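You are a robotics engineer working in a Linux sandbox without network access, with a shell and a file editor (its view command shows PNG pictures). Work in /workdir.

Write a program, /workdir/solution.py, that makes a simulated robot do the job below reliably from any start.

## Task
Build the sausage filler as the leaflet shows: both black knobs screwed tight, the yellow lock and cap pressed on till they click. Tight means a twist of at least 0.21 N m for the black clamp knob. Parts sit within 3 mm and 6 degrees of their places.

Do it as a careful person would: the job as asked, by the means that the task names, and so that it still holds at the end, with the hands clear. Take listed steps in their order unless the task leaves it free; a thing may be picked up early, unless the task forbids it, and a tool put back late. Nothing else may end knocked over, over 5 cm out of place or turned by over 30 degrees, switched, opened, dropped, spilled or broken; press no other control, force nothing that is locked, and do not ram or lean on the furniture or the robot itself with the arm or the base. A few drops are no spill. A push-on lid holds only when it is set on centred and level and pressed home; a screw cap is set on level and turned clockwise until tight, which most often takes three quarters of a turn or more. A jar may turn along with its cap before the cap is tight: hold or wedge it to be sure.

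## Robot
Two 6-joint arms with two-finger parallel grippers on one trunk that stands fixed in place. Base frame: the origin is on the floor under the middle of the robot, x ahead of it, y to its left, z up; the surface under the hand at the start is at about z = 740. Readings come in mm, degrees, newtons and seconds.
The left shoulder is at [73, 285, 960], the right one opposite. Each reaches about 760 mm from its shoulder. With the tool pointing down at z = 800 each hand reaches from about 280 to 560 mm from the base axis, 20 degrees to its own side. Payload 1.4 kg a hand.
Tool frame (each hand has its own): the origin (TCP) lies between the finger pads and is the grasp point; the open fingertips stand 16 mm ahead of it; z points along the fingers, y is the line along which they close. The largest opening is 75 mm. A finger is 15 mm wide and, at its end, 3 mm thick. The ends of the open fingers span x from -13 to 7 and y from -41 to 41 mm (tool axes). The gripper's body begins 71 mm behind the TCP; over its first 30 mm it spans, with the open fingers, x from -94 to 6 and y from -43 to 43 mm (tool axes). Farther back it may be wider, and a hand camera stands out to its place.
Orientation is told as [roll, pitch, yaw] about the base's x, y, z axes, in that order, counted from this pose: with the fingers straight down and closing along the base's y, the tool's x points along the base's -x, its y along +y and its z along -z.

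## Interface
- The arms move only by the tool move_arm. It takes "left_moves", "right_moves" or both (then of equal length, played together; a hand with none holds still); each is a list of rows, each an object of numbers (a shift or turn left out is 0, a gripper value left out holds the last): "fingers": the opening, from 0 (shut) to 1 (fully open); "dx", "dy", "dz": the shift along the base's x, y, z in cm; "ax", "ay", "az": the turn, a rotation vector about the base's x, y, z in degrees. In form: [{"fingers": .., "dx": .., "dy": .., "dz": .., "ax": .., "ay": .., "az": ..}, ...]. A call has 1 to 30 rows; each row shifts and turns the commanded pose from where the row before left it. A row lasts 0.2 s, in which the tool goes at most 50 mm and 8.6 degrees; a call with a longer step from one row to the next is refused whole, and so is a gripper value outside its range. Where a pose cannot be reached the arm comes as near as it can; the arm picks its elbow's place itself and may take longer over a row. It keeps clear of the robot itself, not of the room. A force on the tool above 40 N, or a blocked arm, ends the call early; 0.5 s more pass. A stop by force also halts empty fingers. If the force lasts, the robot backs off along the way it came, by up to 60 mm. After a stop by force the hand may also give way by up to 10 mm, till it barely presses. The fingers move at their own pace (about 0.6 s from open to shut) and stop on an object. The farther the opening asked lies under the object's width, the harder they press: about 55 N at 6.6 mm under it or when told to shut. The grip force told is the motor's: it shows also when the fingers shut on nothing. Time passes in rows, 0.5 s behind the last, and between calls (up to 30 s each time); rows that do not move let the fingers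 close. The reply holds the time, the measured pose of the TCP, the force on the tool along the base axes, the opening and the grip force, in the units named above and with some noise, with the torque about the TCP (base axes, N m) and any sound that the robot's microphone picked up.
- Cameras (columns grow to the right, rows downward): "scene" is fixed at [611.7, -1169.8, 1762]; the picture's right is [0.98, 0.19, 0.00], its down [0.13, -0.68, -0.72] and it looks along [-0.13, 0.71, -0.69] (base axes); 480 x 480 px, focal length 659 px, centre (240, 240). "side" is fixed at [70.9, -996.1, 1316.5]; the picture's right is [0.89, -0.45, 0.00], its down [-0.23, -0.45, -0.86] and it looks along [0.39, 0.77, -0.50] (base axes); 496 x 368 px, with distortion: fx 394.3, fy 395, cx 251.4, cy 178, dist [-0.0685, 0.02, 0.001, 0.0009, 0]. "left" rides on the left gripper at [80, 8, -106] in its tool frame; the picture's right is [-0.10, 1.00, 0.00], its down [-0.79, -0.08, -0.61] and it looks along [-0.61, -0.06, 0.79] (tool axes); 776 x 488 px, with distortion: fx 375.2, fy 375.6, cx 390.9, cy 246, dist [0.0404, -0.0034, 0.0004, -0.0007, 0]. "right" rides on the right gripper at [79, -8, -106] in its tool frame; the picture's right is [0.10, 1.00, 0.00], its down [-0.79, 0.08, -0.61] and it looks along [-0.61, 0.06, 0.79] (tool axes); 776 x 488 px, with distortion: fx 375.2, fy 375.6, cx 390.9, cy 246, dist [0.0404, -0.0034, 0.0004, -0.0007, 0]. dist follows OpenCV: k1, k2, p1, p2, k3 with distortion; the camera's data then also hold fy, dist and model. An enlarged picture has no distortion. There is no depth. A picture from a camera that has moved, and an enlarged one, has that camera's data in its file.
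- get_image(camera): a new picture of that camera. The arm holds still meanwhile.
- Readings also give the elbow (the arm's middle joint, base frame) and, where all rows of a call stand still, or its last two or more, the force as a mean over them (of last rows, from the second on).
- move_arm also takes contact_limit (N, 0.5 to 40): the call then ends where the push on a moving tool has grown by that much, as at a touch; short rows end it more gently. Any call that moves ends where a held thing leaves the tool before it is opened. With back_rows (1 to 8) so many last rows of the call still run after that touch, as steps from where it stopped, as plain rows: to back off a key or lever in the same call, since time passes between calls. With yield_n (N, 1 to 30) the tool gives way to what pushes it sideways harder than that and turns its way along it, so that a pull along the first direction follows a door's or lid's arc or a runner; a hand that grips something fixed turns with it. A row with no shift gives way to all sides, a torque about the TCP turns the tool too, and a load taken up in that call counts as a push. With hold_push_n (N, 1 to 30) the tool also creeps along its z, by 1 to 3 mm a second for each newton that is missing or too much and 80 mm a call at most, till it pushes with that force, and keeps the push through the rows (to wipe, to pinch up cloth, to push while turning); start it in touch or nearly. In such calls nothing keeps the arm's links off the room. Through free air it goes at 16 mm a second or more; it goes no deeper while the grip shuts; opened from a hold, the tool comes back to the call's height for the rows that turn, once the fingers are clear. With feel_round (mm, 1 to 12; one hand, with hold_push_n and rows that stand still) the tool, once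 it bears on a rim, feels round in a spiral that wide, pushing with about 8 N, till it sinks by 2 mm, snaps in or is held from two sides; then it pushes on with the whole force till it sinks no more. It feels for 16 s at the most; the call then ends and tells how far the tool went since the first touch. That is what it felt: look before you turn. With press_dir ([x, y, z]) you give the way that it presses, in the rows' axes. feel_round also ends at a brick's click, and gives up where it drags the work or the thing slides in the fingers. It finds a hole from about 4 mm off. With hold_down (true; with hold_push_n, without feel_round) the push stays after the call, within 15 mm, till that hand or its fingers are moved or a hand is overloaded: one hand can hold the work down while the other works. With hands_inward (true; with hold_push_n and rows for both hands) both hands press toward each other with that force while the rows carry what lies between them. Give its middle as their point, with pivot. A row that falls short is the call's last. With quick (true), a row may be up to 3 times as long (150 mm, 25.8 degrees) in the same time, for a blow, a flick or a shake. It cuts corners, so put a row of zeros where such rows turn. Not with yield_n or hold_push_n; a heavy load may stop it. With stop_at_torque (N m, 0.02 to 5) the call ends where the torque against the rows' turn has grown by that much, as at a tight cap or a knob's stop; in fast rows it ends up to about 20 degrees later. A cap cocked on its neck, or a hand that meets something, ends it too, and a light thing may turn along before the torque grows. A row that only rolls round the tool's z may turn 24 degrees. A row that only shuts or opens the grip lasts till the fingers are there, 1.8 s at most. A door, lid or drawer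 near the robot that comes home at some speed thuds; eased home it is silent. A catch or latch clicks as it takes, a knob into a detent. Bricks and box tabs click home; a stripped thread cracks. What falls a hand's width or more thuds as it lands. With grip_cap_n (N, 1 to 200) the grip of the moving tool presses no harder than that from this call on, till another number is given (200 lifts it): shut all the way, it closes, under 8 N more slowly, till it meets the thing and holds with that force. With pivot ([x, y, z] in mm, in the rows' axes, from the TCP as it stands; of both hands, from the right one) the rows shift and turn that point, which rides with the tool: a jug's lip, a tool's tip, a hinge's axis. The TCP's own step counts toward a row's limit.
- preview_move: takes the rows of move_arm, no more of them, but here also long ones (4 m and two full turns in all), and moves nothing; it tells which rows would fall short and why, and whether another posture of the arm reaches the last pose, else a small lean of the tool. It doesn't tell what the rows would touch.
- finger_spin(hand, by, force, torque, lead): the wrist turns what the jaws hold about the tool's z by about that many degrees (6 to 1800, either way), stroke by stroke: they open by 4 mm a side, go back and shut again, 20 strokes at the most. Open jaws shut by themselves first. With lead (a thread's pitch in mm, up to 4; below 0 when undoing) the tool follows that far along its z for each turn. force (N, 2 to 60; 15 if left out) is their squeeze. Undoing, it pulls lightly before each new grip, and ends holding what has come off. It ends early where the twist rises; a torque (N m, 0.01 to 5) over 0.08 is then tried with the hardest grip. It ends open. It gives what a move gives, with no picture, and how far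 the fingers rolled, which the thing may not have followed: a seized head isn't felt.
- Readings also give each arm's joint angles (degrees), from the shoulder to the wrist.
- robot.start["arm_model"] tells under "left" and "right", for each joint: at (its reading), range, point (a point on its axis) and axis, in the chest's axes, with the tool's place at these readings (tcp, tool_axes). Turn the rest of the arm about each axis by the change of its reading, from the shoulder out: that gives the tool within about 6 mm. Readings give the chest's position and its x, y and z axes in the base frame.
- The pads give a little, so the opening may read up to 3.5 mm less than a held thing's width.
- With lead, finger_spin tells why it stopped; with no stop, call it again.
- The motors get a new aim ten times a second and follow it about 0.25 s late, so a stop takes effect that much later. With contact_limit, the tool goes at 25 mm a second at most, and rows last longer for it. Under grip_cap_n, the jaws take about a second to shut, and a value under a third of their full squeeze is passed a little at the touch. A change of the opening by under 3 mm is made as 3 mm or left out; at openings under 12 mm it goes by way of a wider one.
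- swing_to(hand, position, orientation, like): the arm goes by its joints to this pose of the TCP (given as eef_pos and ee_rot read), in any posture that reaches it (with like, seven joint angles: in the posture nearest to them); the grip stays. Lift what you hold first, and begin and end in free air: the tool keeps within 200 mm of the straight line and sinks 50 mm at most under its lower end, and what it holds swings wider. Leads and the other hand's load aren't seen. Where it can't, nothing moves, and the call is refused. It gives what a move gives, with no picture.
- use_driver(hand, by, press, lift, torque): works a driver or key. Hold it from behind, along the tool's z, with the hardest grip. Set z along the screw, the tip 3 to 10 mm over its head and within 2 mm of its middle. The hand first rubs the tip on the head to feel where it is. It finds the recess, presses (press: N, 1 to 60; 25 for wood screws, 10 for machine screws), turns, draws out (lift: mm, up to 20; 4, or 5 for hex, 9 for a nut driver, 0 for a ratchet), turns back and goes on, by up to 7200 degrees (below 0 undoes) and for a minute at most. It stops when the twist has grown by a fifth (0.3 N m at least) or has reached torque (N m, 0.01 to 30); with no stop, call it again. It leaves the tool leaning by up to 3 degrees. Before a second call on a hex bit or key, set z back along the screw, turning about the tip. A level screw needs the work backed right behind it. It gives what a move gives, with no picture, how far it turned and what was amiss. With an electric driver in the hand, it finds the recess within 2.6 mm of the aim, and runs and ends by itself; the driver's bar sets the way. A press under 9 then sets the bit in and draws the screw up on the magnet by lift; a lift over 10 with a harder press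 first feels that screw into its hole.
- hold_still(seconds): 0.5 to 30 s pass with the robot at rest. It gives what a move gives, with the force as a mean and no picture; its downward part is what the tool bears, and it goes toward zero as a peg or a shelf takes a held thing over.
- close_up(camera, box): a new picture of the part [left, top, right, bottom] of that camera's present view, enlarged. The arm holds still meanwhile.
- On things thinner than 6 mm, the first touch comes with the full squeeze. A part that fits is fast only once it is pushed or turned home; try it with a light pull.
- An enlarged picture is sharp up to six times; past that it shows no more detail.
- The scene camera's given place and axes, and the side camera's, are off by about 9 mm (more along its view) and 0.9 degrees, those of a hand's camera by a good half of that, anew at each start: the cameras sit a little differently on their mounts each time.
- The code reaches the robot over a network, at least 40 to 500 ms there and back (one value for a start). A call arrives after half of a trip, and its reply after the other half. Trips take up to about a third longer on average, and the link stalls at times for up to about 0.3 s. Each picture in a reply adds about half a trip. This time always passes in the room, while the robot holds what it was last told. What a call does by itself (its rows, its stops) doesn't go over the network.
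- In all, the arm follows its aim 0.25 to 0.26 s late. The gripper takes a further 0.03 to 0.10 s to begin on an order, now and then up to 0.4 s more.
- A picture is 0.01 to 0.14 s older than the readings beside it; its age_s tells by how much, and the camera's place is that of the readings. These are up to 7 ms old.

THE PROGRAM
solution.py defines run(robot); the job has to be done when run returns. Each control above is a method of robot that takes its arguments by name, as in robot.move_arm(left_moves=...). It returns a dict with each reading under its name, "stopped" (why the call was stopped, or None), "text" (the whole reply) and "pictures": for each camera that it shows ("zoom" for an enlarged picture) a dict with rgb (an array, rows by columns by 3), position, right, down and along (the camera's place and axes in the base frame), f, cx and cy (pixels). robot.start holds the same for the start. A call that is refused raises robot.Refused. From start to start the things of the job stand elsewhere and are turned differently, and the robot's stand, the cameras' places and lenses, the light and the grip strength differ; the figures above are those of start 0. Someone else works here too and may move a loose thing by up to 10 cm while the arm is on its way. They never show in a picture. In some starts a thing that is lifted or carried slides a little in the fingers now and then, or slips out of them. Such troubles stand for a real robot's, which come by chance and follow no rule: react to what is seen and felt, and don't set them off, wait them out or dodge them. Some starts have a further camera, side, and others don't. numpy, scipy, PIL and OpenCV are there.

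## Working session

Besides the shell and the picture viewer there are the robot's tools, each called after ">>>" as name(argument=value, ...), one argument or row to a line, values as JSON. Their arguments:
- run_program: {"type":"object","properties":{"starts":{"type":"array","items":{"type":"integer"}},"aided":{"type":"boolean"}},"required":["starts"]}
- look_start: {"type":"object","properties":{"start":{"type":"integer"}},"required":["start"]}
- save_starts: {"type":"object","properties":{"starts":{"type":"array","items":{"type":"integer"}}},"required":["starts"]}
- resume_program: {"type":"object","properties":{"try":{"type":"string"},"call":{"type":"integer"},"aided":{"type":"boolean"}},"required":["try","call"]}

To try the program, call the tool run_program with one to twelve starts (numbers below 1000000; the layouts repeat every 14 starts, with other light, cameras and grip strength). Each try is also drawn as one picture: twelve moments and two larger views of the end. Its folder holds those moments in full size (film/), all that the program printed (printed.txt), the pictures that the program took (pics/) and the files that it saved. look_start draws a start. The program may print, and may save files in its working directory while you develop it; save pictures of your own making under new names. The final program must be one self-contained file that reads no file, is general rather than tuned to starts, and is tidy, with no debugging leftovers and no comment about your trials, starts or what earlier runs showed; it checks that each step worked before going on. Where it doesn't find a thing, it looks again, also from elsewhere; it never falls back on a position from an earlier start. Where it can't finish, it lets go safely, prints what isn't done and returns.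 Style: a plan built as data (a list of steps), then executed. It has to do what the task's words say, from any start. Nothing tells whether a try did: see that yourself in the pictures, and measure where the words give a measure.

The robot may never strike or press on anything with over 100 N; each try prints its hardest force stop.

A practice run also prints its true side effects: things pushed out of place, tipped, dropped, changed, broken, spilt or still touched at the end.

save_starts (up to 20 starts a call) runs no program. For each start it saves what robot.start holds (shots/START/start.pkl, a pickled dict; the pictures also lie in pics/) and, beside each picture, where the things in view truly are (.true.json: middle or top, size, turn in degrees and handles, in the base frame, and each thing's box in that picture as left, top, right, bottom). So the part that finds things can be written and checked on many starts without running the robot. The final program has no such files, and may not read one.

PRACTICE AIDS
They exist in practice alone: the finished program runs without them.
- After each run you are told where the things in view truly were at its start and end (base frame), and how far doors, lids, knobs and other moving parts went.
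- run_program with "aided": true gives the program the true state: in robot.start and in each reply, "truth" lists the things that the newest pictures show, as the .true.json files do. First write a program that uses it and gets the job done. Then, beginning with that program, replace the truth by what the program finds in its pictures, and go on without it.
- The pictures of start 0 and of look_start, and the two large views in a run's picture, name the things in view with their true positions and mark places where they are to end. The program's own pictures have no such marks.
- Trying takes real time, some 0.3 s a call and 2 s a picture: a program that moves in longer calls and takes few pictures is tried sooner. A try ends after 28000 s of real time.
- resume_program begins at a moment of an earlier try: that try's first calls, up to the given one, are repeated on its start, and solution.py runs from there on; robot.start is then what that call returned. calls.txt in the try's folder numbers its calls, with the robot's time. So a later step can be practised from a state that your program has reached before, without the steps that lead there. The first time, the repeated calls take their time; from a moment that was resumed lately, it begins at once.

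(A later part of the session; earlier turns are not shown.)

```bash
cd /workdir; sed -n 1,400p src/m_skills.py
```

```text
# ---------------------------------------------------------------- looking closely

def refit(views, body, others, reach, guesses=(), level=False):
    """Corrects a body's pose, or one of some further guesses at it, that may be off by the reach.

    Gives the support of its edges, and their number.
    """
    view, tries = views[-1], []
    for guess in (body.at, *guesses):
        start = Body(body.shape, guess)
        ray = (start.middle - view.eye) / norm(start.middle - view.eye)
        for step in [np.zeros(3), *slide(view, start, others, reach)[:3]]:
            step = step - level * ray * step[2] * ray[2] / max(ray[2] ** 2, 0.3)
            trial = Body(body.shape, shift(*step) @ guess, body.slack)
            support, count = fit(views, [trial], others, (3, 1.5, 0.7, 0.5))[0]
            tries.append((support * count / (count + 12) - 0.006 * norm((trial.at - body.at)[:3, 3]), support, count, trial.at))
    _, support, count, body.at = max(tries, key=lambda item: item[0])
    return support, count


def borne_out(support, count):
    """Whether so much support of so many edges is more than chance would give."""
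    return support > 0.33 + 12 / (count + 18)


def nearest_turn(kind, at, wanted):
    """Of the poses that look like this one, the one that is turned most like the wanted one."""
    if kind.symmetry is ROUND:
        return at @ turn("z", bearing((inverse(at) @ wanted)[:, 0]))
    return min(at @ kind.symmetry, key=lambda other: norm(between(other, wanted)[3:]))


def grips_well(arm, grip):
    return abs(arm.opening - grip.width + 1.5) < 4


def sits_well(offset, step):
    """Whether a part that far from its seat lies on it, or only as far over it as a later push or turn will take it."""
    return norm(offset[:2]) < 2.8 and -3 < offset[2] < step.stop + 3 and norm(offset[3:5]) < (3 if step.drop else 5.5)


def box(body, margin):
    return carry(body.at, around(body.shape.middle, (body.shape.high - body.shape.low) / 2 + margin))


# ---------------------------------------------------------------- the work

ATTEMPTS = 6
# How a part may swing about the pads that hold it.
PIVOTS = np.array([shift(z=10) @ turn("y", swing) @ shift(z=-10) for swing in (-10, -5, 5, 10)])
# The flange's way into its slot: x, y and height from the slot's mouth, its roll, and the force on it.
SIDLE = ((6, -2.8, 6, 8, None), (6, -2.8, -3, 8, (0, 0, -0.5)), (6, 1, -3, 8, (0, 2, -1)), (-5, 1, -5, 8, (-4, 1.5, -1)),
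         (-3, 0.5, -11, 5, (-2.5, 0.5, -1.5)), (0, 0, -16, 0, (0, 0, -0.5)))


class Builder:
    """Does the steps of the plan."""

    def __init__(self, robot):
        self.rig, self.scene, self.watcher, self.move = Rig(robot), None, None, None
        self.arms, self.troubled = self.rig.arms, False
        self.troubles = Setback, robot.Refused, ValueError, cv2.error

    def do(self, step):
        """Does a step; after a setback it backs out, looks round and tries again. Tells whether it is done."""
        for attempt in range(ATTEMPTS):
            try:
                self.troubled = attempt > 0
                if self.troubled:
                    self.back_out()
                    self.look_round()
                getattr(self, step.action)(step)
                return True
            except self.troubles as setback:
                print(f"Setback: {setback}.")
        return False

    def back_out(self):
        """Lifts both hands clear, puts back what they hold and brings them to rest."""
        for arm in self.arms:
            move = self.move if arm.held else None
            if move and not grips_well(arm, move.grip):
                arm.held = None
            self.rig.follow({arm: np.array([arm.joints] * 2)}, free=False)
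            if not arm.held and arm.opening > 4:
                self.rig.fingers(arm, freed(move.grip) if move else arm.opening + 8)
            self.rise(arm, 130 if arm.held else np.clip(TABLE + 290 - arm.tool[2, 3], 0, 60))
        if any(arm.held for arm in self.arms):
            self.move.grip.cost += 1
            self.lay_down(replace(self.move, goal=self.move.source), self.move.grip.approach)
        self.rest()

    def rest(self, step=None):
        """Brings both hands up and away from the work."""
        arm = self.rig.other(self.watcher or self.arms[0])
        if self.scene:
            self.travel(arm, rest_posture(arm))

    def give_up(self):
        """Puts down what the hands hold and brings them clear, as far as that can be done."""
        for _ in range(3):
            with contextlib.suppress(*self.troubles):
                return self.back_out()

    # ---- getting about

    def drive(self, arm, goal):
        """Brings an arm to these joint angles round all that is in its way. Tells whether there is such a way."""
        for margin, pace in ((16, 26 if arm.held else 34), (4, 14)):
            way = route(arm, goal, [*self.scene.obstacles(arm.held), Limb(self.rig.other(arm))], margin)
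            if way and not self.rig.follow({arm: joined(*way)}, pace):
                raise Setback(f"the {arm.name} hand was stopped on its way")
            if way:
                if arm.astray:
                    self.rig.regain(arm)
                return True
        return False

    def travel(self, arm, goal):
        """Brings an arm to these joint angles, the other one out of its way first."""
        other, self.watcher = self.rig.other(arm), None
        for mover, target in ((other, rest_posture(other)), (arm, goal)):
            if np.abs(mover.joints - target).max() > (5 if mover is other else 0.5) and not self.drive(mover, target):
                raise Setback(f"there is no free way for the {mover.name} hand")

    def spread(self, arm, gap):
        """Sets the gap of the empty fingers, after drawing back if they lack the room."""
        if abs(gap - arm.opening) > 3:
            if min(clearance(arm, arm.joints, opening, self.scene.obstacles())[0]
                   for opening in np.linspace(arm.opening, gap, 8)) < 8:
                self.travel(arm, rest_posture(arm))
            self.rig.fingers(arm, gap)

    def glide(self, arm, tool, pace=10.0, **options):
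        """Moves the tool along a straight line. Tells whether the move ran to its end."""
        path = straight(arm, arm.tool, tool)
        if headroom(path).min() < -1.5:
            raise Setback(f"the {arm.name} hand cannot reach there")
        return self.rig.follow({arm: path}, pace, **options)

    def rise(self, arm, height, pace=10.0):
        """Moves the tool straight up, or down, as far as the arm allows."""
        path = arm.solve(np.array([shift(z=z) @ arm.tool for z in np.linspace(0, height, int(abs(height) / 5) + 2)]))
        path = path[np.minimum.accumulate(headroom(path)) > min(headroom(path[0]) - 0.5, 1)]
        return len(path) < 2 or self.rig.follow({arm: path}, pace, free=False)

    def settle(self, arm, tool, point, tolerance, tries=6, free=True):
        """Corrects the joints' stick and slip till a point of the tool would meet its goal by the shoulder's lift alone.

        The wrist, whose steps are the finest, stands in for the other joints where it can.
        """
        for _ in range(tries):
            rates, wanted = arm.rates(arm.joints, point), arm.solve(tool) - arm.joints
            if not np.isfinite(wanted).all():
                raise Setback(f"the {arm.name} hand cannot reach there")
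            for idle in ([0, 2, 5], [0, 2], [0], [2], []):
                moves = wanted.copy()
                moves[idle] = 0
                moves[[1, 3, 4]] += np.linalg.solve(rates[[1, 3, 4]].T, (wanted - moves) @ rates)
                twist = between(arm.tools(arm.joints + moves), tool)[3:]
                if norm(twist[:2]) < 1.2 and abs(twist[2]) < 0.8:
                    break
            moves[1] *= abs(moves[1] * rates[1, 2]) > 1.8
            if not moves[[0, 1, 2, 5]].any() and norm(moves @ rates) < tolerance:
                return
            if not self.rig.follow({arm: arm.joints + [0 * moves, moves]}, 5, free=free) or norm(arm.force) > 25:
                raise Setback(f"the {arm.name} hand meets something")

    def dipped(self, arm, joints, point, depth):
        """The joints after the shoulder alone has lowered a point of the tool by that much."""
        return joints - (0, depth / arm.rates(joints, point)[1, 2], 0, 0, 0, 0)

    # ---- seeing

    def survey(self, step):
        """Learns the arms' errors and finds all things."""
        for arm in self.arms:
            if arm.opening < WIDEST - 3:
                self.rig.fingers(arm, WIDEST)
        measure_cameras(self.rig)
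        shots = sweep(self.rig)
        scene = Scene(calibrate_on_base(self.rig, spot_base(shots)[:2, 3]))
        scene.take_in(shots)
        self.scene = scene

    def look_round(self):
        """Finds the base and the loose parts anew."""
        scene = self.scene
        if scene:
            for arm in self.arms:
                self.spread(arm, 0)
            top = max(body.skin[:, 2].max() for body in (scene.base, *scene.parts))
            shots = sweep(self.rig, CHANCE.uniform(-10, 10), top + 47)
            scene.move_base(spot_base(shots, scene.work().shape))
            scene.take_in(shots)

    def overlook(self, arm):
        """Finds the base anew from above, near where it is taken to be."""
        middle = carry(self.scene.base.at, (0, 0, 50))
        choices = vantages(arm, middle, (280, 450), (-15, 35))
        choices = choices[arm.tools(choices)[:, 2, 3] > 1000]
        for goal in choices[np.argsort(strain(arm, choices))[:30:10]]:
            self.travel(arm, goal)
            view = self.rig.look(arm)
            support, camera = sight_base(view, middle[:2])
            if support > 0.7:
                return self.scene.move_base(levelled(view.camera.at @ inverse(camera)))
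        raise Setback("the base is not where it was")

    def sight(self, arm, part, views, reach):
        """Adds a close view of a lying part and corrects its pose. Tells whether it is there."""
        views.append(self.rig.look(arm, box(part, reach)))
        ray = (part.middle - views[-1].eye) / norm(part.middle - views[-1].eye)
        guesses = [shift(*away * ray[:2]) @ part.at for away in (-14, -7, 7, 14) if len(views) == 1 and ray[2] > -0.6]
        seen, others = Body(part.shape, part.at, (4, 4, 2, 0.06, 0.06, 8)), self.scene.bodies(part)
        support, count = refit(views, seen, others, reach, guesses, True)
        if part.kind is WASHER and on_map(self.scene.wood, seen.skin).any():
            tipped = Body(part.shape, seen.at, (3, 3, 1.5, 5, 5, 1))
            leaning_poses = [shift(*seen.at[:2, 3], TABLE + 4.2) @ spin @ turn("x", 21) for spin in spins(8)]
            better = refit(views, tipped, others, 5, leaning_poses, True)
            if better[0] > support + 0.05 and lean(tipped.at) > 8:
                (support, count), seen, part.stance = better, tipped, tipped.at
        found = borne_out(support, count)
        if found:
            part.at = nearest_turn(part.kind, seen.at, part.at)
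        if found and part.kind is PISTON:
            self.sight_square(arm, part)
        return found

    def sight_square(self, arm, piston):
        """Corrects the piston's turn by a close look at its spindle's square end."""
        view = self.rig.look(arm, carry(piston.at, around((0, 0, 165), (12, 12, 18))))
        tries = [Body(SPINDLE_END, piston.at @ turn("z", spin), (2, 2, 2, 0.1, 0.1, 5)) for spin in range(-45, 45, 15)]
        best = max(tries, key=lambda end: refit([view], end, arm.hand(), 5)[0])
        piston.at = piston.at @ turn("z", bearing((inverse(piston.at) @ best.at)[:, 0]))

    def sight_held(self, arm, reach, view=None):
        """Corrects the held part's pose in the fingers. Tells whether it was made out."""
        view, back = copy.copy(view or self.rig.look(arm, box(arm.held, reach))), inverse(arm.tool)
        view.camera = Body(None, arm.mount)
        others = [Body(body.shape, back @ body.at) for body in (*arm.hand(), *self.scene.bodies(arm.held))]
        seen = Body(arm.held.shape, arm.grip, (1.5, 0.5, 1.5, 1, 3, 1))
        found = borne_out(*refit([view], seen, others, reach, PIVOTS @ arm.grip))
        if found:
            arm.hold(arm.held, arm.tool @ seen.at)
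        return found

    def sight_work(self, arm, reach=10):
        """Corrects the pose of the base and all that is built on it. Tells whether it was made out."""
        work = self.scene.work()
        support, count = refit([self.rig.look(arm)], work, [*arm.hand(), *self.scene.loose], reach)
        if support > 0.55 and count > 100:
            self.scene.move_base(work.at)
        return support > 0.55 and count > 100

    def watch(self, arm, spot, sink):
        """Brings the other hand's camera to where it sees this hand's work, if there is such a place."""
        watcher = self.rig.other(arm)
        self.spread(watcher, 0)
        for post in watch_posts(watcher, arm, self.scene, carry(self.scene.base.at, spot), sink)[:4]:
            with contextlib.suppress(Setback):
                if self.drive(watcher, post):
                    self.watcher = watcher
                    return

    def compare(self, arm, part, spot, host=None):
        """Looks at the work and at a part by it, most closely round a spot, and corrects both poses.

        A host is a built-in part whose seat is corrected too. Tells whether all was made out.
        """
        scene, rig = self.scene, self.rig
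        close = around(carry(scene.base.at, spot), np.array([1, 1, 0.5]) * min(part.shape.reach + 8, 50))
        views = [rig.look(arm), rig.look(arm, close)]
        if part is arm.held:
            self.sight_held(arm, 4, views[part.shape.reach < 50])
        work, seen = scene.work(part), Body(part.shape, part.at, (1, 1, 1, 1, 1, 1) if part is arm.held else (3, 3, 3, 3, 3, 4))
        others = [*arm.hand(), *(body for body in scene.loose if body is not part)]
        moved = copy.copy(work)
        support, count = refit(views[:1], moved, [seen, *others], 10)
        work.at = moved.at if support > 0.62 and count > 100 else work.at
        camera, step = Body(None, np.eye(4)), np.zeros(3)
        if self.watcher:
            far = [rig.look(self.watcher, np.vstack([box(scene.base, 0), box(part, 0)])), rig.look(self.watcher, close)]
            moved = Body(work.shape, work.at, (5, 5, 5, 0.4, 0.4, 0.7))
            refit(far[:1], moved, [seen, *others], 16)
            camera = far[0].camera = far[1].camera = Body(None, work.at @ inverse(moved.at) @ far[0].camera.at)
            moved = Body(part.shape, seen.at, (2, 2, 2, 1, 1, 1))
            pivoted = arm.tool @ PIVOTS @ inverse(arm.tool) @ seen.at
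            refit(far, moved, [work, *others], 9, pivoted if part is arm.held and part.shape.reach > 40 else ())
            views, step, camera.slack = views + far, moved.middle - seen.middle, (5, 5, 5, 0.4, 0.4, 0.4)
            seen.at = shift(*-step) @ moved.at if norm(between(seen.at, moved.at)[3:5]) > 2.5 else seen.at
        starts, tries = (work.at, camera.at, seen.at), []
        for share in (0, 1) if norm(step) > 1 else (0,):
            work.at, camera.at = (shift(*(share - 1) * step) @ at for at in starts[:2])
            seen.at = shift(*share * step) @ starts[2]
            supports = fit(views, [work, seen], others, (3, 1.5, 0.8, 0.5))
            tries.append((supports[0][0] + supports[1][0], supports, work.at, seen.at, camera.at))
        _, supports, work.at, seen.at, camera.at = max(tries, key=lambda item: item[0])
        if not all(borne_out(*support) for support in supports):
            return False
        if host:
            upright = work.at @ nudged(host.place, between(host.place, host.seat) * (0, 0, 0, 0, 0, 1))
            work.shape, moved = scene.work(host).shape, Body(host.shape, upright, (0.4, 0.4, 0.3, 0.2, 0.2, 3))
            if borne_out(*fit(views, [work, seen, moved], others, (2, 1, 0.5))[2]):
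                host.seat = inverse(work.at) @ moved.at
        scene.move_base(work.at)
        if part is arm.held:
            arm.hold(part, seen.at)
        else:
            part.at = nearest_turn(part.kind, seen.at, part.at)
        return True

    # ---- taking and setting down

    def take(self, part, move):
        """Picks a part up. Tells whether it lay as the move expects; if not, the move has to be planned anew."""
        arm, grip, views = move.arm, move.grip, []
        self.move, part.at, part.stance = move, move.source, move.source
        self.spread(arm, grip.opening)
        grip.cost += 1
        self.travel(arm, arm.solve(shift(z=HOVER) @ part.at @ grip.approach))
        grip.cost -= 1
        if not self.sight(arm, part, views, 16):
            raise Setback(f"the {part.kind.name} is not where it was")
        change = between(move.source, part.at)
        if norm(change[:3]) > 12 or norm(change[3:]) > 7:
            part.lay(part.at)
            return False
        grip.cost += 1
        self.glide(arm, shift(z=16) @ part.at @ grip.approach)
        self.sight(arm, part, views, 5)
        self.grasp(arm, part, grip, HOVER)
        grip.cost -= 1
        return True

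    def grasp(self, arm, part, grip, height):
        """Comes down on a part from just above it, shuts the fingers and lifts it by that height."""
        tool = part.at @ grip.approach
        self.settle(arm, shift(z=16) @ tool, np.zeros(3), 2.0, 2)
        self.glide(arm, tool, 6)
        self.settle(arm, tool, np.zeros(3), 2.2, 3)
        self.rig.fingers(arm, 0)
        if not grips_well(arm, grip):
            raise Setback(f"the fingers missed the {part.kind.name}")
        held = inverse(arm.tool) @ tool @ inverse(grip.tool)
        arm.hold(part, arm.tool @ nudged(held, between(held, inverse(grip.tool)) * (0, 1, 0, 1, 0, 1)))
        self.rise(arm, height)
        if not self.sight_held(arm, 6) or not grips_well(arm, grip):
            raise Setback(f"the {part.kind.name} is not in the fingers")

    def let_go(self, arm, grip, height):
        arm.held = None
        self.glide(arm, arm.tool, free=False)
        self.rig.fingers(arm, freed(grip))
        self.rise(arm, height)

    def lay_down(self, move, hold):
        """Sets the held part down at the move's goal, with the tool at that pose on it."""
        arm, part, self.move = move.arm, move.arm.held, move
        self.travel(arm, arm.solve(shift(z=HOVER) @ move.goal @ hold))
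        self.rise(arm, carry(move.goal, part.shape.skin)[:, 2].min() - 2 - part.skin[:, 2].min(), 6)
        self.let_go(arm, move.grip, HOVER)
        part.stance = move.goal
        part.lay(part.at)
        if not self.sight(arm, part, [], 16):
            raise Setback(f"the {part.kind.name} is not where it was laid")
        part.lay(part.at)

    def park(self, part, taken=False, step=None, depth=2):
        """Lays a part on a free spot outside the cells that are taken, other parts out of its way first."""
        scene, stage = self.scene, staged(step or last_fitting(part.kind), self.scene.site)
        for _ in range(4):
            others = [other for other in scene.loose if other is not part]
            move = plan_parking(self.arms, scene, part, taken | scene.bench(), scene.obstacles(), stage)
            if move and self.take(part, move):
                return self.lay_down(move, move.grip.tool)
            if not move:
                move = depth and plan_parking(self.arms, scene, part, taken | scene.bench(), scene.obstacles(*others), stage)
                if not move:
                    break
                blockers, needed = in_the_way(move, HOVER, others)
                for blocker in blockers:
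                    self.park(blocker, taken | needed, depth=depth - 1)
        raise Stuck(f"the {part.kind.name} cannot be moved")

    def uncover(self, kind):
        """Looks again for a part that has not been seen, then behind the larger loose parts."""
        covers = sorted(self.scene.loose, key=lambda part: -part.shape.reach)[:2]
        for cover in (None, *covers):
            if not self.scene.lying(kind):
                if cover in self.scene.loose:
                    self.park(cover, footprint(cover, 60))
                self.rest()
                self.look_round()
        if not self.scene.lying(kind):
            raise Setback(f"the {kind.name} is not to be seen")

    def fetch(self, step):
```

```bash
cd /workdir; sed -n 401,720p src/m_skills.py; cat src/n_plan.py
```

```text
        """Takes a part for a step in such a way that it can be built in. Gives the move."""
        scene = self.scene

        def easiest(*ignored):
            moves = [(plan_move(self.arms, part, stage.seat, stage.rise, *[scene.obstacles(part, *ignored)] * 2), part)
                     for part in scene.lying(step.kind)]
            return min(moves, key=lambda item: item[0].cost if item[0] else np.inf)

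        self.uncover(step.kind)
        for _ in range(6):
            stage = staged(step, scene.base.at)
            move, part = easiest()
            if move and self.take(part, move):
                return move
            if not move:
                move, part = easiest(*scene.loose)
                others = [other for other in scene.loose if other is not part]
                blockers, needed = in_the_way(move, stage.rise, others) if move else ([], False)
                for blocker in blockers:
                    self.park(blocker, needed)
                if not blockers:
                    self.park(part, step=step)
        raise Setback(f"the {step.kind.name} cannot be taken")

    # ---- making room for the work

    def place_base(self, step):
        """Draws the base by its rods to where the hands can do all steps well, loose parts out of its way first."""
        scene, needs = self.scene, bench_needs()
        for _ in range(5):
            hitches = ((draw, plan_hitch(self.arms, draw, scene.obstacles(scene.base, *draw.in_the_way)))
                       for draw in plan_draws(self.arms, scene, needs))
            draw = next((draw for draw, hitch in hitches if hitch), None)
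            if draw is None:
                break
            scene.planned = draw.goal
            for part in draw.in_the_way:
                self.park(part, draw.swept)
            for part in crowded(self.arms, scene, scene.loose, draw.goal, 12):
                with contextlib.suppress(Stuck):
                    self.park(part, draw.swept)
            hitch = plan_hitch(self.arms, draw, scene.obstacles(scene.base))
            if hitch:
                self.pull(*hitch, draw)
        scene.planned = None

    def clear_bench(self, step):
        """Moves away the loose parts that the growing filler would shut in."""
        for part in crowded(self.arms, self.scene, self.scene.loose, self.scene.base.at, 4):
            with contextlib.suppress(Stuck):
                self.park(part)

    def pull(self, arm, tools, draw):
        """Holds a rod and leads it across the table, with more force where the hand stays behind."""
        self.spread(arm, 34)
        self.travel(arm, arm.solve(tools[0]))
        self.glide(arm, tools[1], 8)
        self.rig.fingers(arm, 0)
        if abs(arm.opening - 2 * ROD_RADIUS + 1) > 3.5:
            raise Setback("the fingers missed the rod")
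        way, force = (tools[-2] - tools[1])[:3, 3] / norm((tools[-2] - tools[1])[:3, 3]), 8.0
        for tool in (*tools[2:-1], *[tools[-2]] * 4):
            if (tools[-2] - arm.tool)[:3, 3] @ way < 4 or not self.glide(arm, tool, 7, free=False, force=force * way):
                break
            force = np.clip(force + 0.25 * (tool - arm.tool)[:3, 3] @ way, 0, 20)
        self.glide(arm, arm.tool, free=False)
        self.rig.fingers(arm, 34)
        self.scene.move_base(shift(*(arm.tool - tools[-2])[:2, 3]) @ draw.poses[-1])
        self.glide(arm, arm.tool @ inverse(tools[-2]) @ tools[-1], 8)
        self.rise(arm, 120, 20)
        self.overlook(arm)

    # ---- fitting

    def tool_for(self, arm, seat, height):
        return self.scene.base.at @ shift(z=height) @ seat @ inverse(arm.grip)

    def offset(self, part, seat):
        """Where a part is from its seat, in the base's axes."""
        return between(seat, inverse(self.scene.base.at) @ part.at)

    def hover(self, arm, seat, entry, tolerance, free):
        """Holds a part just over an opening, such that the shoulder alone would lower it in."""
        mouth, point = arm.solve(self.tool_for(arm, seat, entry - 0.5)), arm.grip[:3, 3]
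        self.settle(arm, arm.tools(self.dipped(arm, mouth, point, -4)), point, tolerance, 5 if free else 2, free)

    def dip(self, arm, seat, height):
        """Brings the held part to that height by the shoulder alone; the other joints stay stuck where they are."""
        goal = self.dipped(arm, arm.joints, arm.grip[:3, 3], self.offset(arm.held, seat)[2] - height)
        self.rig.follow({arm: np.array([arm.joints, goal])}, 2, free=False)

    def sidle(self, arm, seat, entry, attempt):
        """Sets a corner of the nozzle's flange between the slot's lips, and slides it along the back wall till it drops in.

        Tells whether the hand has the room for that, from one side or the other.
        """
        axes, obstacles = self.scene.base.at[:3, :3], self.scene.obstacles(arm.held)
        first = np.sign((arm.shoulder - arm.held.middle) @ axes[:, 0]) * (-1) ** attempt
        for side in (first, -first):
            tools = [self.tool_for(arm, shift(side * x, y) @ seat @ turn("z", side * roll), entry + z) for x, y, z, roll, _ in SIDLE]
            joints = arm.solve(np.array(tools))
            if headroom(joints).min() > 1 and clearance(arm, joints, arm.opening, obstacles).min() > -4:
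                self.glide(arm, tools[0], 4)
                self.settle(arm, tools[0], arm.grip[:3, 3], 1.0)
                for tool, (*_, push) in zip(tools[1:], SIDLE[1:]):
                    self.glide(arm, tool, 2, free=False, force=axes @ np.multiply(push, (side, 1, 1)))
                return True
        return False

    def stir(self, arm, seat):
        """Leads the held part round in a small spiral while it bears lightly on a rim."""
        ways = np.linspace(0.3, 1, 26)[:, None] * spins(9)[np.arange(26) % 9, :3, 0]
        ways[-1] = 0
        tool = self.tool_for(arm, seat, self.offset(arm.held, seat)[2] - 1)
        path = arm.solve(np.array([shift(*1.5 * way) @ tool for way in ways]))
        self.rig.send({arm: arm.aims(path, 1.8 * ways - 2.5 * UP)}, 3)

    def engage(self, arm, seat, entry, depth, host, free):
        """Sets the held part into an opening that begins at the entry's height; tries anew where it lands on the rim.

        Gives the seat, moved to where the host has the opening.
        """
        part, spot, aim = arm.held, seat[:3, 3] + entry * UP, seat
        inside, play = max(entry - 3.5, depth + 1.5), 4 if depth < entry else 1.3
        for attempt in range(14):
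            self.hover(arm, aim, entry, 2.0, free)
            if not self.compare(arm, part, spot, host) and not self.compare(arm, part, spot):
                raise Setback(f"the {part.kind.name} cannot be made out over the base")
            change = host.seat @ inverse(host.place) if host else np.eye(4)
            aim = nudged(seat, (*(carry(change, spot) - spot)[:2], 0, 0, 0, bearing(change[:, 0]) * (part.kind is WHEEL)))
            if part.kind is not NOZZLE or not self.sidle(arm, aim, entry, attempt):
                scatter = CHANCE.normal(0, min(0.12 * attempt, 0.7) * (depth < entry), 2)
                self.hover(arm, shift(*scatter) @ aim, entry, 0.6, free)
                self.dip(arm, aim, depth)
                if self.offset(part, aim)[2] > inside and depth < entry:
                    self.stir(arm, aim)
                if self.offset(part, aim)[2] > inside:
                    self.dip(arm, aim, depth)
            offset = self.offset(part, aim)
            if offset[2] < inside and norm(offset[:2]) < play:
                return aim
            self.dip(arm, aim, entry + 5)
        raise Setback(f"the {part.kind.name} does not go in")

    def lower(self, arm, seat, height):
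        """Slides the engaged part down to that height, a short way at a time. Tells whether it got near."""
        push, offset = 0, self.offset(arm.held, seat)
        while offset[2] > height + 2 and push < 10:
            aside, before = self.scene.base.at[:3, :2] @ offset[:2], offset[2]
            self.glide(arm, shift(*aside / 2) @ self.tool_for(arm, seat, max(height, before - 14)), 5,
                       free=False, force=-push * UP)
            offset = self.offset(arm.held, seat)
            push += 3 * (offset[2] > before - 4)
        return offset[2] < height + 6

    def insert(self, arm, step, seat):
        """Lowers the held part from over its seat onto it. Tells whether it got there."""
        self.compare(arm, arm.held, seat[:3, 3] + step.entries[0] * UP)
        self.glide(arm, self.tool_for(arm, seat, step.entries[0] + 4), 4)
        for entry, after, host in zip(step.entries, (*step.entries[1:], None), (*step.hosts, None, None)):
            floor = after + 3 if after else step.stop + step.drop
            host = next((part for part in self.scene.built if part.kind is host), None)
            aim = self.engage(arm, seat, entry, max(entry - 6, floor), host, entry == step.entries[0])
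            if not self.lower(arm, aim, floor):
                return False
        if step.kind is WHEEL:
            self.square_up(arm, seat, host)
        return True

    def square_up(self, arm, seat, piston):
        """Turns the wheel to and fro by its play on the spindle, so that both end square to the base."""
        for yaw in (6, -6, 0):
            self.glide(arm, self.tool_for(arm, seat @ turn("z", yaw), 1), 8, free=False)
        piston.seat = piston.place

    def left_at_work(self, step):
        """Looks whether a part that is missed, or was last seen there, lies at the step's seat. Gives it and a move for it."""
        scene, stage = self.scene, staged(step, self.scene.base.at)
        near = [part for part in scene.lying(step.kind) if part.middle[2] > TABLE + 25 and scene.base.gaps(part.skin).min() < 60]
        if not self.troubled or not near and not scene.lacks(step.kind):
            return None
        scene.parts = [part for part in scene.parts if part not in near]
        part = Part(step.kind, stage.seat)
        move = plan_move(self.arms, part, stage.seat, stage.rise, *[scene.obstacles()] * 2)
        if not move:
            return None
        arm, part.at = move.arm, move.goal
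        self.spread(arm, freed(move.grip))
        self.travel(arm, arm.solve(shift(z=30) @ move.goal @ move.grip.tool))
        self.watch(arm, step.seat[:3, 3] + step.entries[0] * UP, stage.rise)
        if self.inspect(arm, part, [*(other.at for other in near), move.goal, shift(z=-step.release) @ move.goal]):
            view = self.rig.look(arm)
            if judge(view, hue_mask(view, part.kind.hue), part.kind, part.at, [*arm.hand(), *scene.bodies()], 2.5)[0] > 0.4:
                scene.parts.append(part)
                return part, move
        return None

    def bring(self, step):
        """Fetches a part and holds it over its seat. Gives it and its move."""
        move = self.fetch(step)
        arm, self.rig.clicked = move.arm, False
        self.travel(arm, arm.solve(shift(z=step.entries[0] + 14 - step.release) @ move.goal @ inverse(arm.grip)))
        self.sight_held(arm, 8)
        self.watch(arm, step.seat[:3, 3] + step.entries[0] * UP, step.entries[0] + 14)
        return arm.held, move

    def fit_part(self, step):
        """Sets a part on its seat, and mends that as long as it does not sit well."""
        part, move = self.left_at_work(step) or self.bring(step)
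        arm, top = move.arm, step.entries[0] + 14
        seat = nearest_turn(step.kind, step.seat, inverse(self.scene.base.at) @ move.goal)
        for _ in range(4):
            if arm.held and not self.insert(arm, step, seat):
                self.rise(arm, top - self.offset(part, seat)[2], 6)
                continue
            if arm.held:
                self.let_go(arm, move.grip, 30)
            if not self.inspect(arm, part, [part.at, self.scene.base.at @ seat]):
                raise Setback(f"the {part.kind.name} is not to be seen on its seat")
            offset = self.offset(part, seat)
            if sits_well(offset, step):
                part.place, part.seat = seat, nudged(seat, offset * (0, 0, step.stop > 0, 0, 0, part.kind is PISTON))
                return
            if step.kind is RING:
                arm = self.tamp(part, seat)
            else:
                self.grasp(arm, part, replace(move.grip, skew=None), top - offset[2])
        raise Setback(f"the {part.kind.name} does not sit well")

    def tamp(self, ring, seat):
        """Strokes the high side of a ring that hangs on the cup's rim inwards and down. Gives the arm that did it."""
        outward = max(spins(16)[:, :3, 0], key=lambda way: -way @ ring.at[:3, 2])
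        top = carry(self.scene.base.at, seat[:3, 3]) + 36 * outward + 4 * UP
        arm, tool = plan_press(self.arms, top, self.scene.obstacles(ring))
        tool = self.come_over(arm, tool, 0, 30)
        self.glide(arm, tool, 4, free=False, force=-2 * UP)
        self.glide(arm, shift(*-4 * outward) @ tool, 2, free=False, force=-4 * (UP + outward))
        self.glide(arm, arm.tool, free=False)
        self.rise(arm, 45)
        self.watch(arm, seat[:3, 3], 0)
        return arm

    def inspect(self, arm, part, guesses):
        """Finds a part that was let go at the work, at one of these poses. Tells whether it was made out."""
        for part.at in guesses[::-1]:
            spot = carry(inverse(self.scene.base.at) @ part.at, part.shape.middle)
            if self.compare(arm, part, spot + part.shape.middle[2] * (part.kind is not NOZZLE) * UP):
                return True
        return False

    # ---- pressing and screwing

    def come_over(self, arm, tool, gap, height):
        """Brings the empty hand to that height over a pose at the work. Gives that pose as the hand then sees it."""
        on_base = inverse(self.scene.base.at) @ tool
        self.spread(arm, gap)
        self.travel(arm, arm.solve(shift(z=height) @ tool))
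        if not self.sight_work(arm):
            raise Setback("the base is not where it was")
        return self.scene.base.at @ on_base

    def press(self, step):
        """Presses a part home with the shut fingertips, harder and harder till it clicks."""
        part = self.scene.part_on(step.seat)
        arm, tool = plan_press(self.arms, carry(part.at, (0, 0, part.shape.high[2])), self.scene.obstacles(part))
        tool = self.come_over(arm, tool, 0, 15)
        self.settle(arm, shift(z=5) @ tool, np.array([0, 0, 16.0]), 1.0)
        self.glide(arm, shift(z=-1) @ tool, 2, free=False)
        home = shift(z=-self.offset(part, part.place)[2]) @ tool
        for force in (8, 15, 22, 29, 36, 44):
            if self.rig.clicked or not self.glide(arm, home, 2, rest=4, free=False, force=-force * UP):
                break
        self.glide(arm, arm.tool, rest=5, free=False)
        self.rise(arm, 25)
        if not self.rig.clicked:
            raise Setback(f"the {part.kind.name} has not clicked")
        part.seat = part.place

    def tighten(self, step):
        """Screws a knob down stroke by stroke till the twist shows that it is tight."""
        scene, rig, knob = self.scene, self.rig, self.scene.part_on(step.seat)
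        arm, tools = plan_strokes(self.arms, scene.base.at @ knob.place, scene.obstacles(knob))
        middle = len(tools) // 2
        tools = self.come_over(arm, tools[middle], 46, 26) @ inverse(tools[middle]) @ tools
        self.glide(arm, tools[middle], 6)

        def swing_to(last):
            first = np.argmin([norm(between(arm.tool, tool)) for tool in tools])
            passed = np.linspace(first, last, abs(last - first) + 1).astype(int)
            rig.follow({arm: np.vstack([arm.joints, arm.solve(tools[passed])])}, 48)

        for _ in range(13 * 72 // len(tools)):
            swing_to(0)
            self.settle(arm, tools[0], np.array([0, 0, 10.0]), 1.5, 3)
            rig.fingers(arm, 0)
            if abs(arm.opening - 28.5) > 4:
                raise Setback("the fingers missed the knob")
            rig.follow({arm: arm.solve(tools[:3])}, 30, 1, free=False, force=-1.5 * UP)
            loose = arm.torque[2] < 0.3 and rig.follow({arm: arm.solve(tools[2:])}, 44, 1, free=False, force=-1.5 * UP,
                                                       stop_at_torque=0.22)
            tight = (not loose or arm.torque[2] > 0.3) and self.wring(arm, scene.base.at @ knob.place)
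            self.glide(arm, arm.tool, free=False)
            rig.fingers(arm, 44)
            if tight:
                swing_to(middle)
                self.rise(arm, 26)
                knob.seat = knob.place
                return
        raise Setback("the knob does not get tight")

    def wring(self, arm, axis):
        """Turns on a little about an upright axis. Tells whether the twist rose to that of a tight knob."""
        start, twists = inverse(axis) @ arm.tool, []
        for angle in np.arange(2, 15, 2):
            self.rig.send({arm: arm.aims(arm.solve([axis @ turn("z", -angle) @ start]))}, 3)
            twists.append(arm.torque[2])
            if min(twists[-2:]) > 0.42:
                break
        return np.sort(twists)[-2:].mean() > 0.33


# ---------------------------------------------------------------- the plan

@dataclass(eq=False)
class Step:
    """A step of the leaflet: a part and its seat on the base.

    Heights over the seat: where the part has to find its way into an opening (which a host may have), where it
    stops till it is pressed or screwed home, and how far it drops when the fingers cannot follow it down.
    """
    action: str
    kind: Kind = None
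    seat: np.ndarray = None
    entries: tuple = ()
    hosts: tuple = ()
    stop: float = 0.0
    drop: float = 0.0

    def __str__(self):
        return self.action.replace("_", " ") + (f" ({self.kind.name})" if self.kind else "")

    @property
    def release(self):
        return max(self.stop + self.drop, 2.5)


PLAN = [
    Step("survey"),
    Step("place_base"),
    Step("clear_bench"),
    Step("fit_part", NOZZLE, NOZZLE_SEAT, (44,)),
    Step("fit_part", LOCK, LOCK_SEAT, (7,), stop=2.0),
    Step("press", LOCK, LOCK_SEAT),
    Step("fit_part", RING, shift(z=CUP_FLOOR), (15.5,), drop=15.5),
    Step("fit_part", BARREL, shift(z=CUP_FLOOR + 4), (8,)),
    Step("fit_part", PISTON, shift(z=CUP_FLOOR + 4), (110,), (BARREL,)),
    Step("fit_part", BRIDGE, shift(z=169.2), (69, 43, 34), (PISTON, PISTON)),
    Step("fit_part", WASHER, shift(ROD_X, 0, 179), (24,)),
    Step("fit_part", WASHER, shift(-ROD_X, 0, 179), (24,)),
    Step("fit_part", KNOB, KNOB_SEATS[0], (20,), stop=8.0),
    Step("tighten", KNOB, KNOB_SEATS[0]),
    Step("fit_part", KNOB, KNOB_SEATS[1], (20,), stop=8.0),
    Step("tighten", KNOB, KNOB_SEATS[1]),
    Step("fit_part", WHEEL, shift(z=212), (26, 16), (PISTON, PISTON)),
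    Step("fit_part", CAP, CAP_SEAT, (12,), (PISTON,), 3.0),
    Step("press", CAP, CAP_SEAT),
    Step("rest"),
]


def run(robot):
    builder = Builder(robot)
    for k, step in enumerate(PLAN):
        if not builder.do(step):
            builder.give_up()
            print("Not done:", ", ".join(map(str, PLAN[k:])))
            return
    print("The sausage filler is built.")
```

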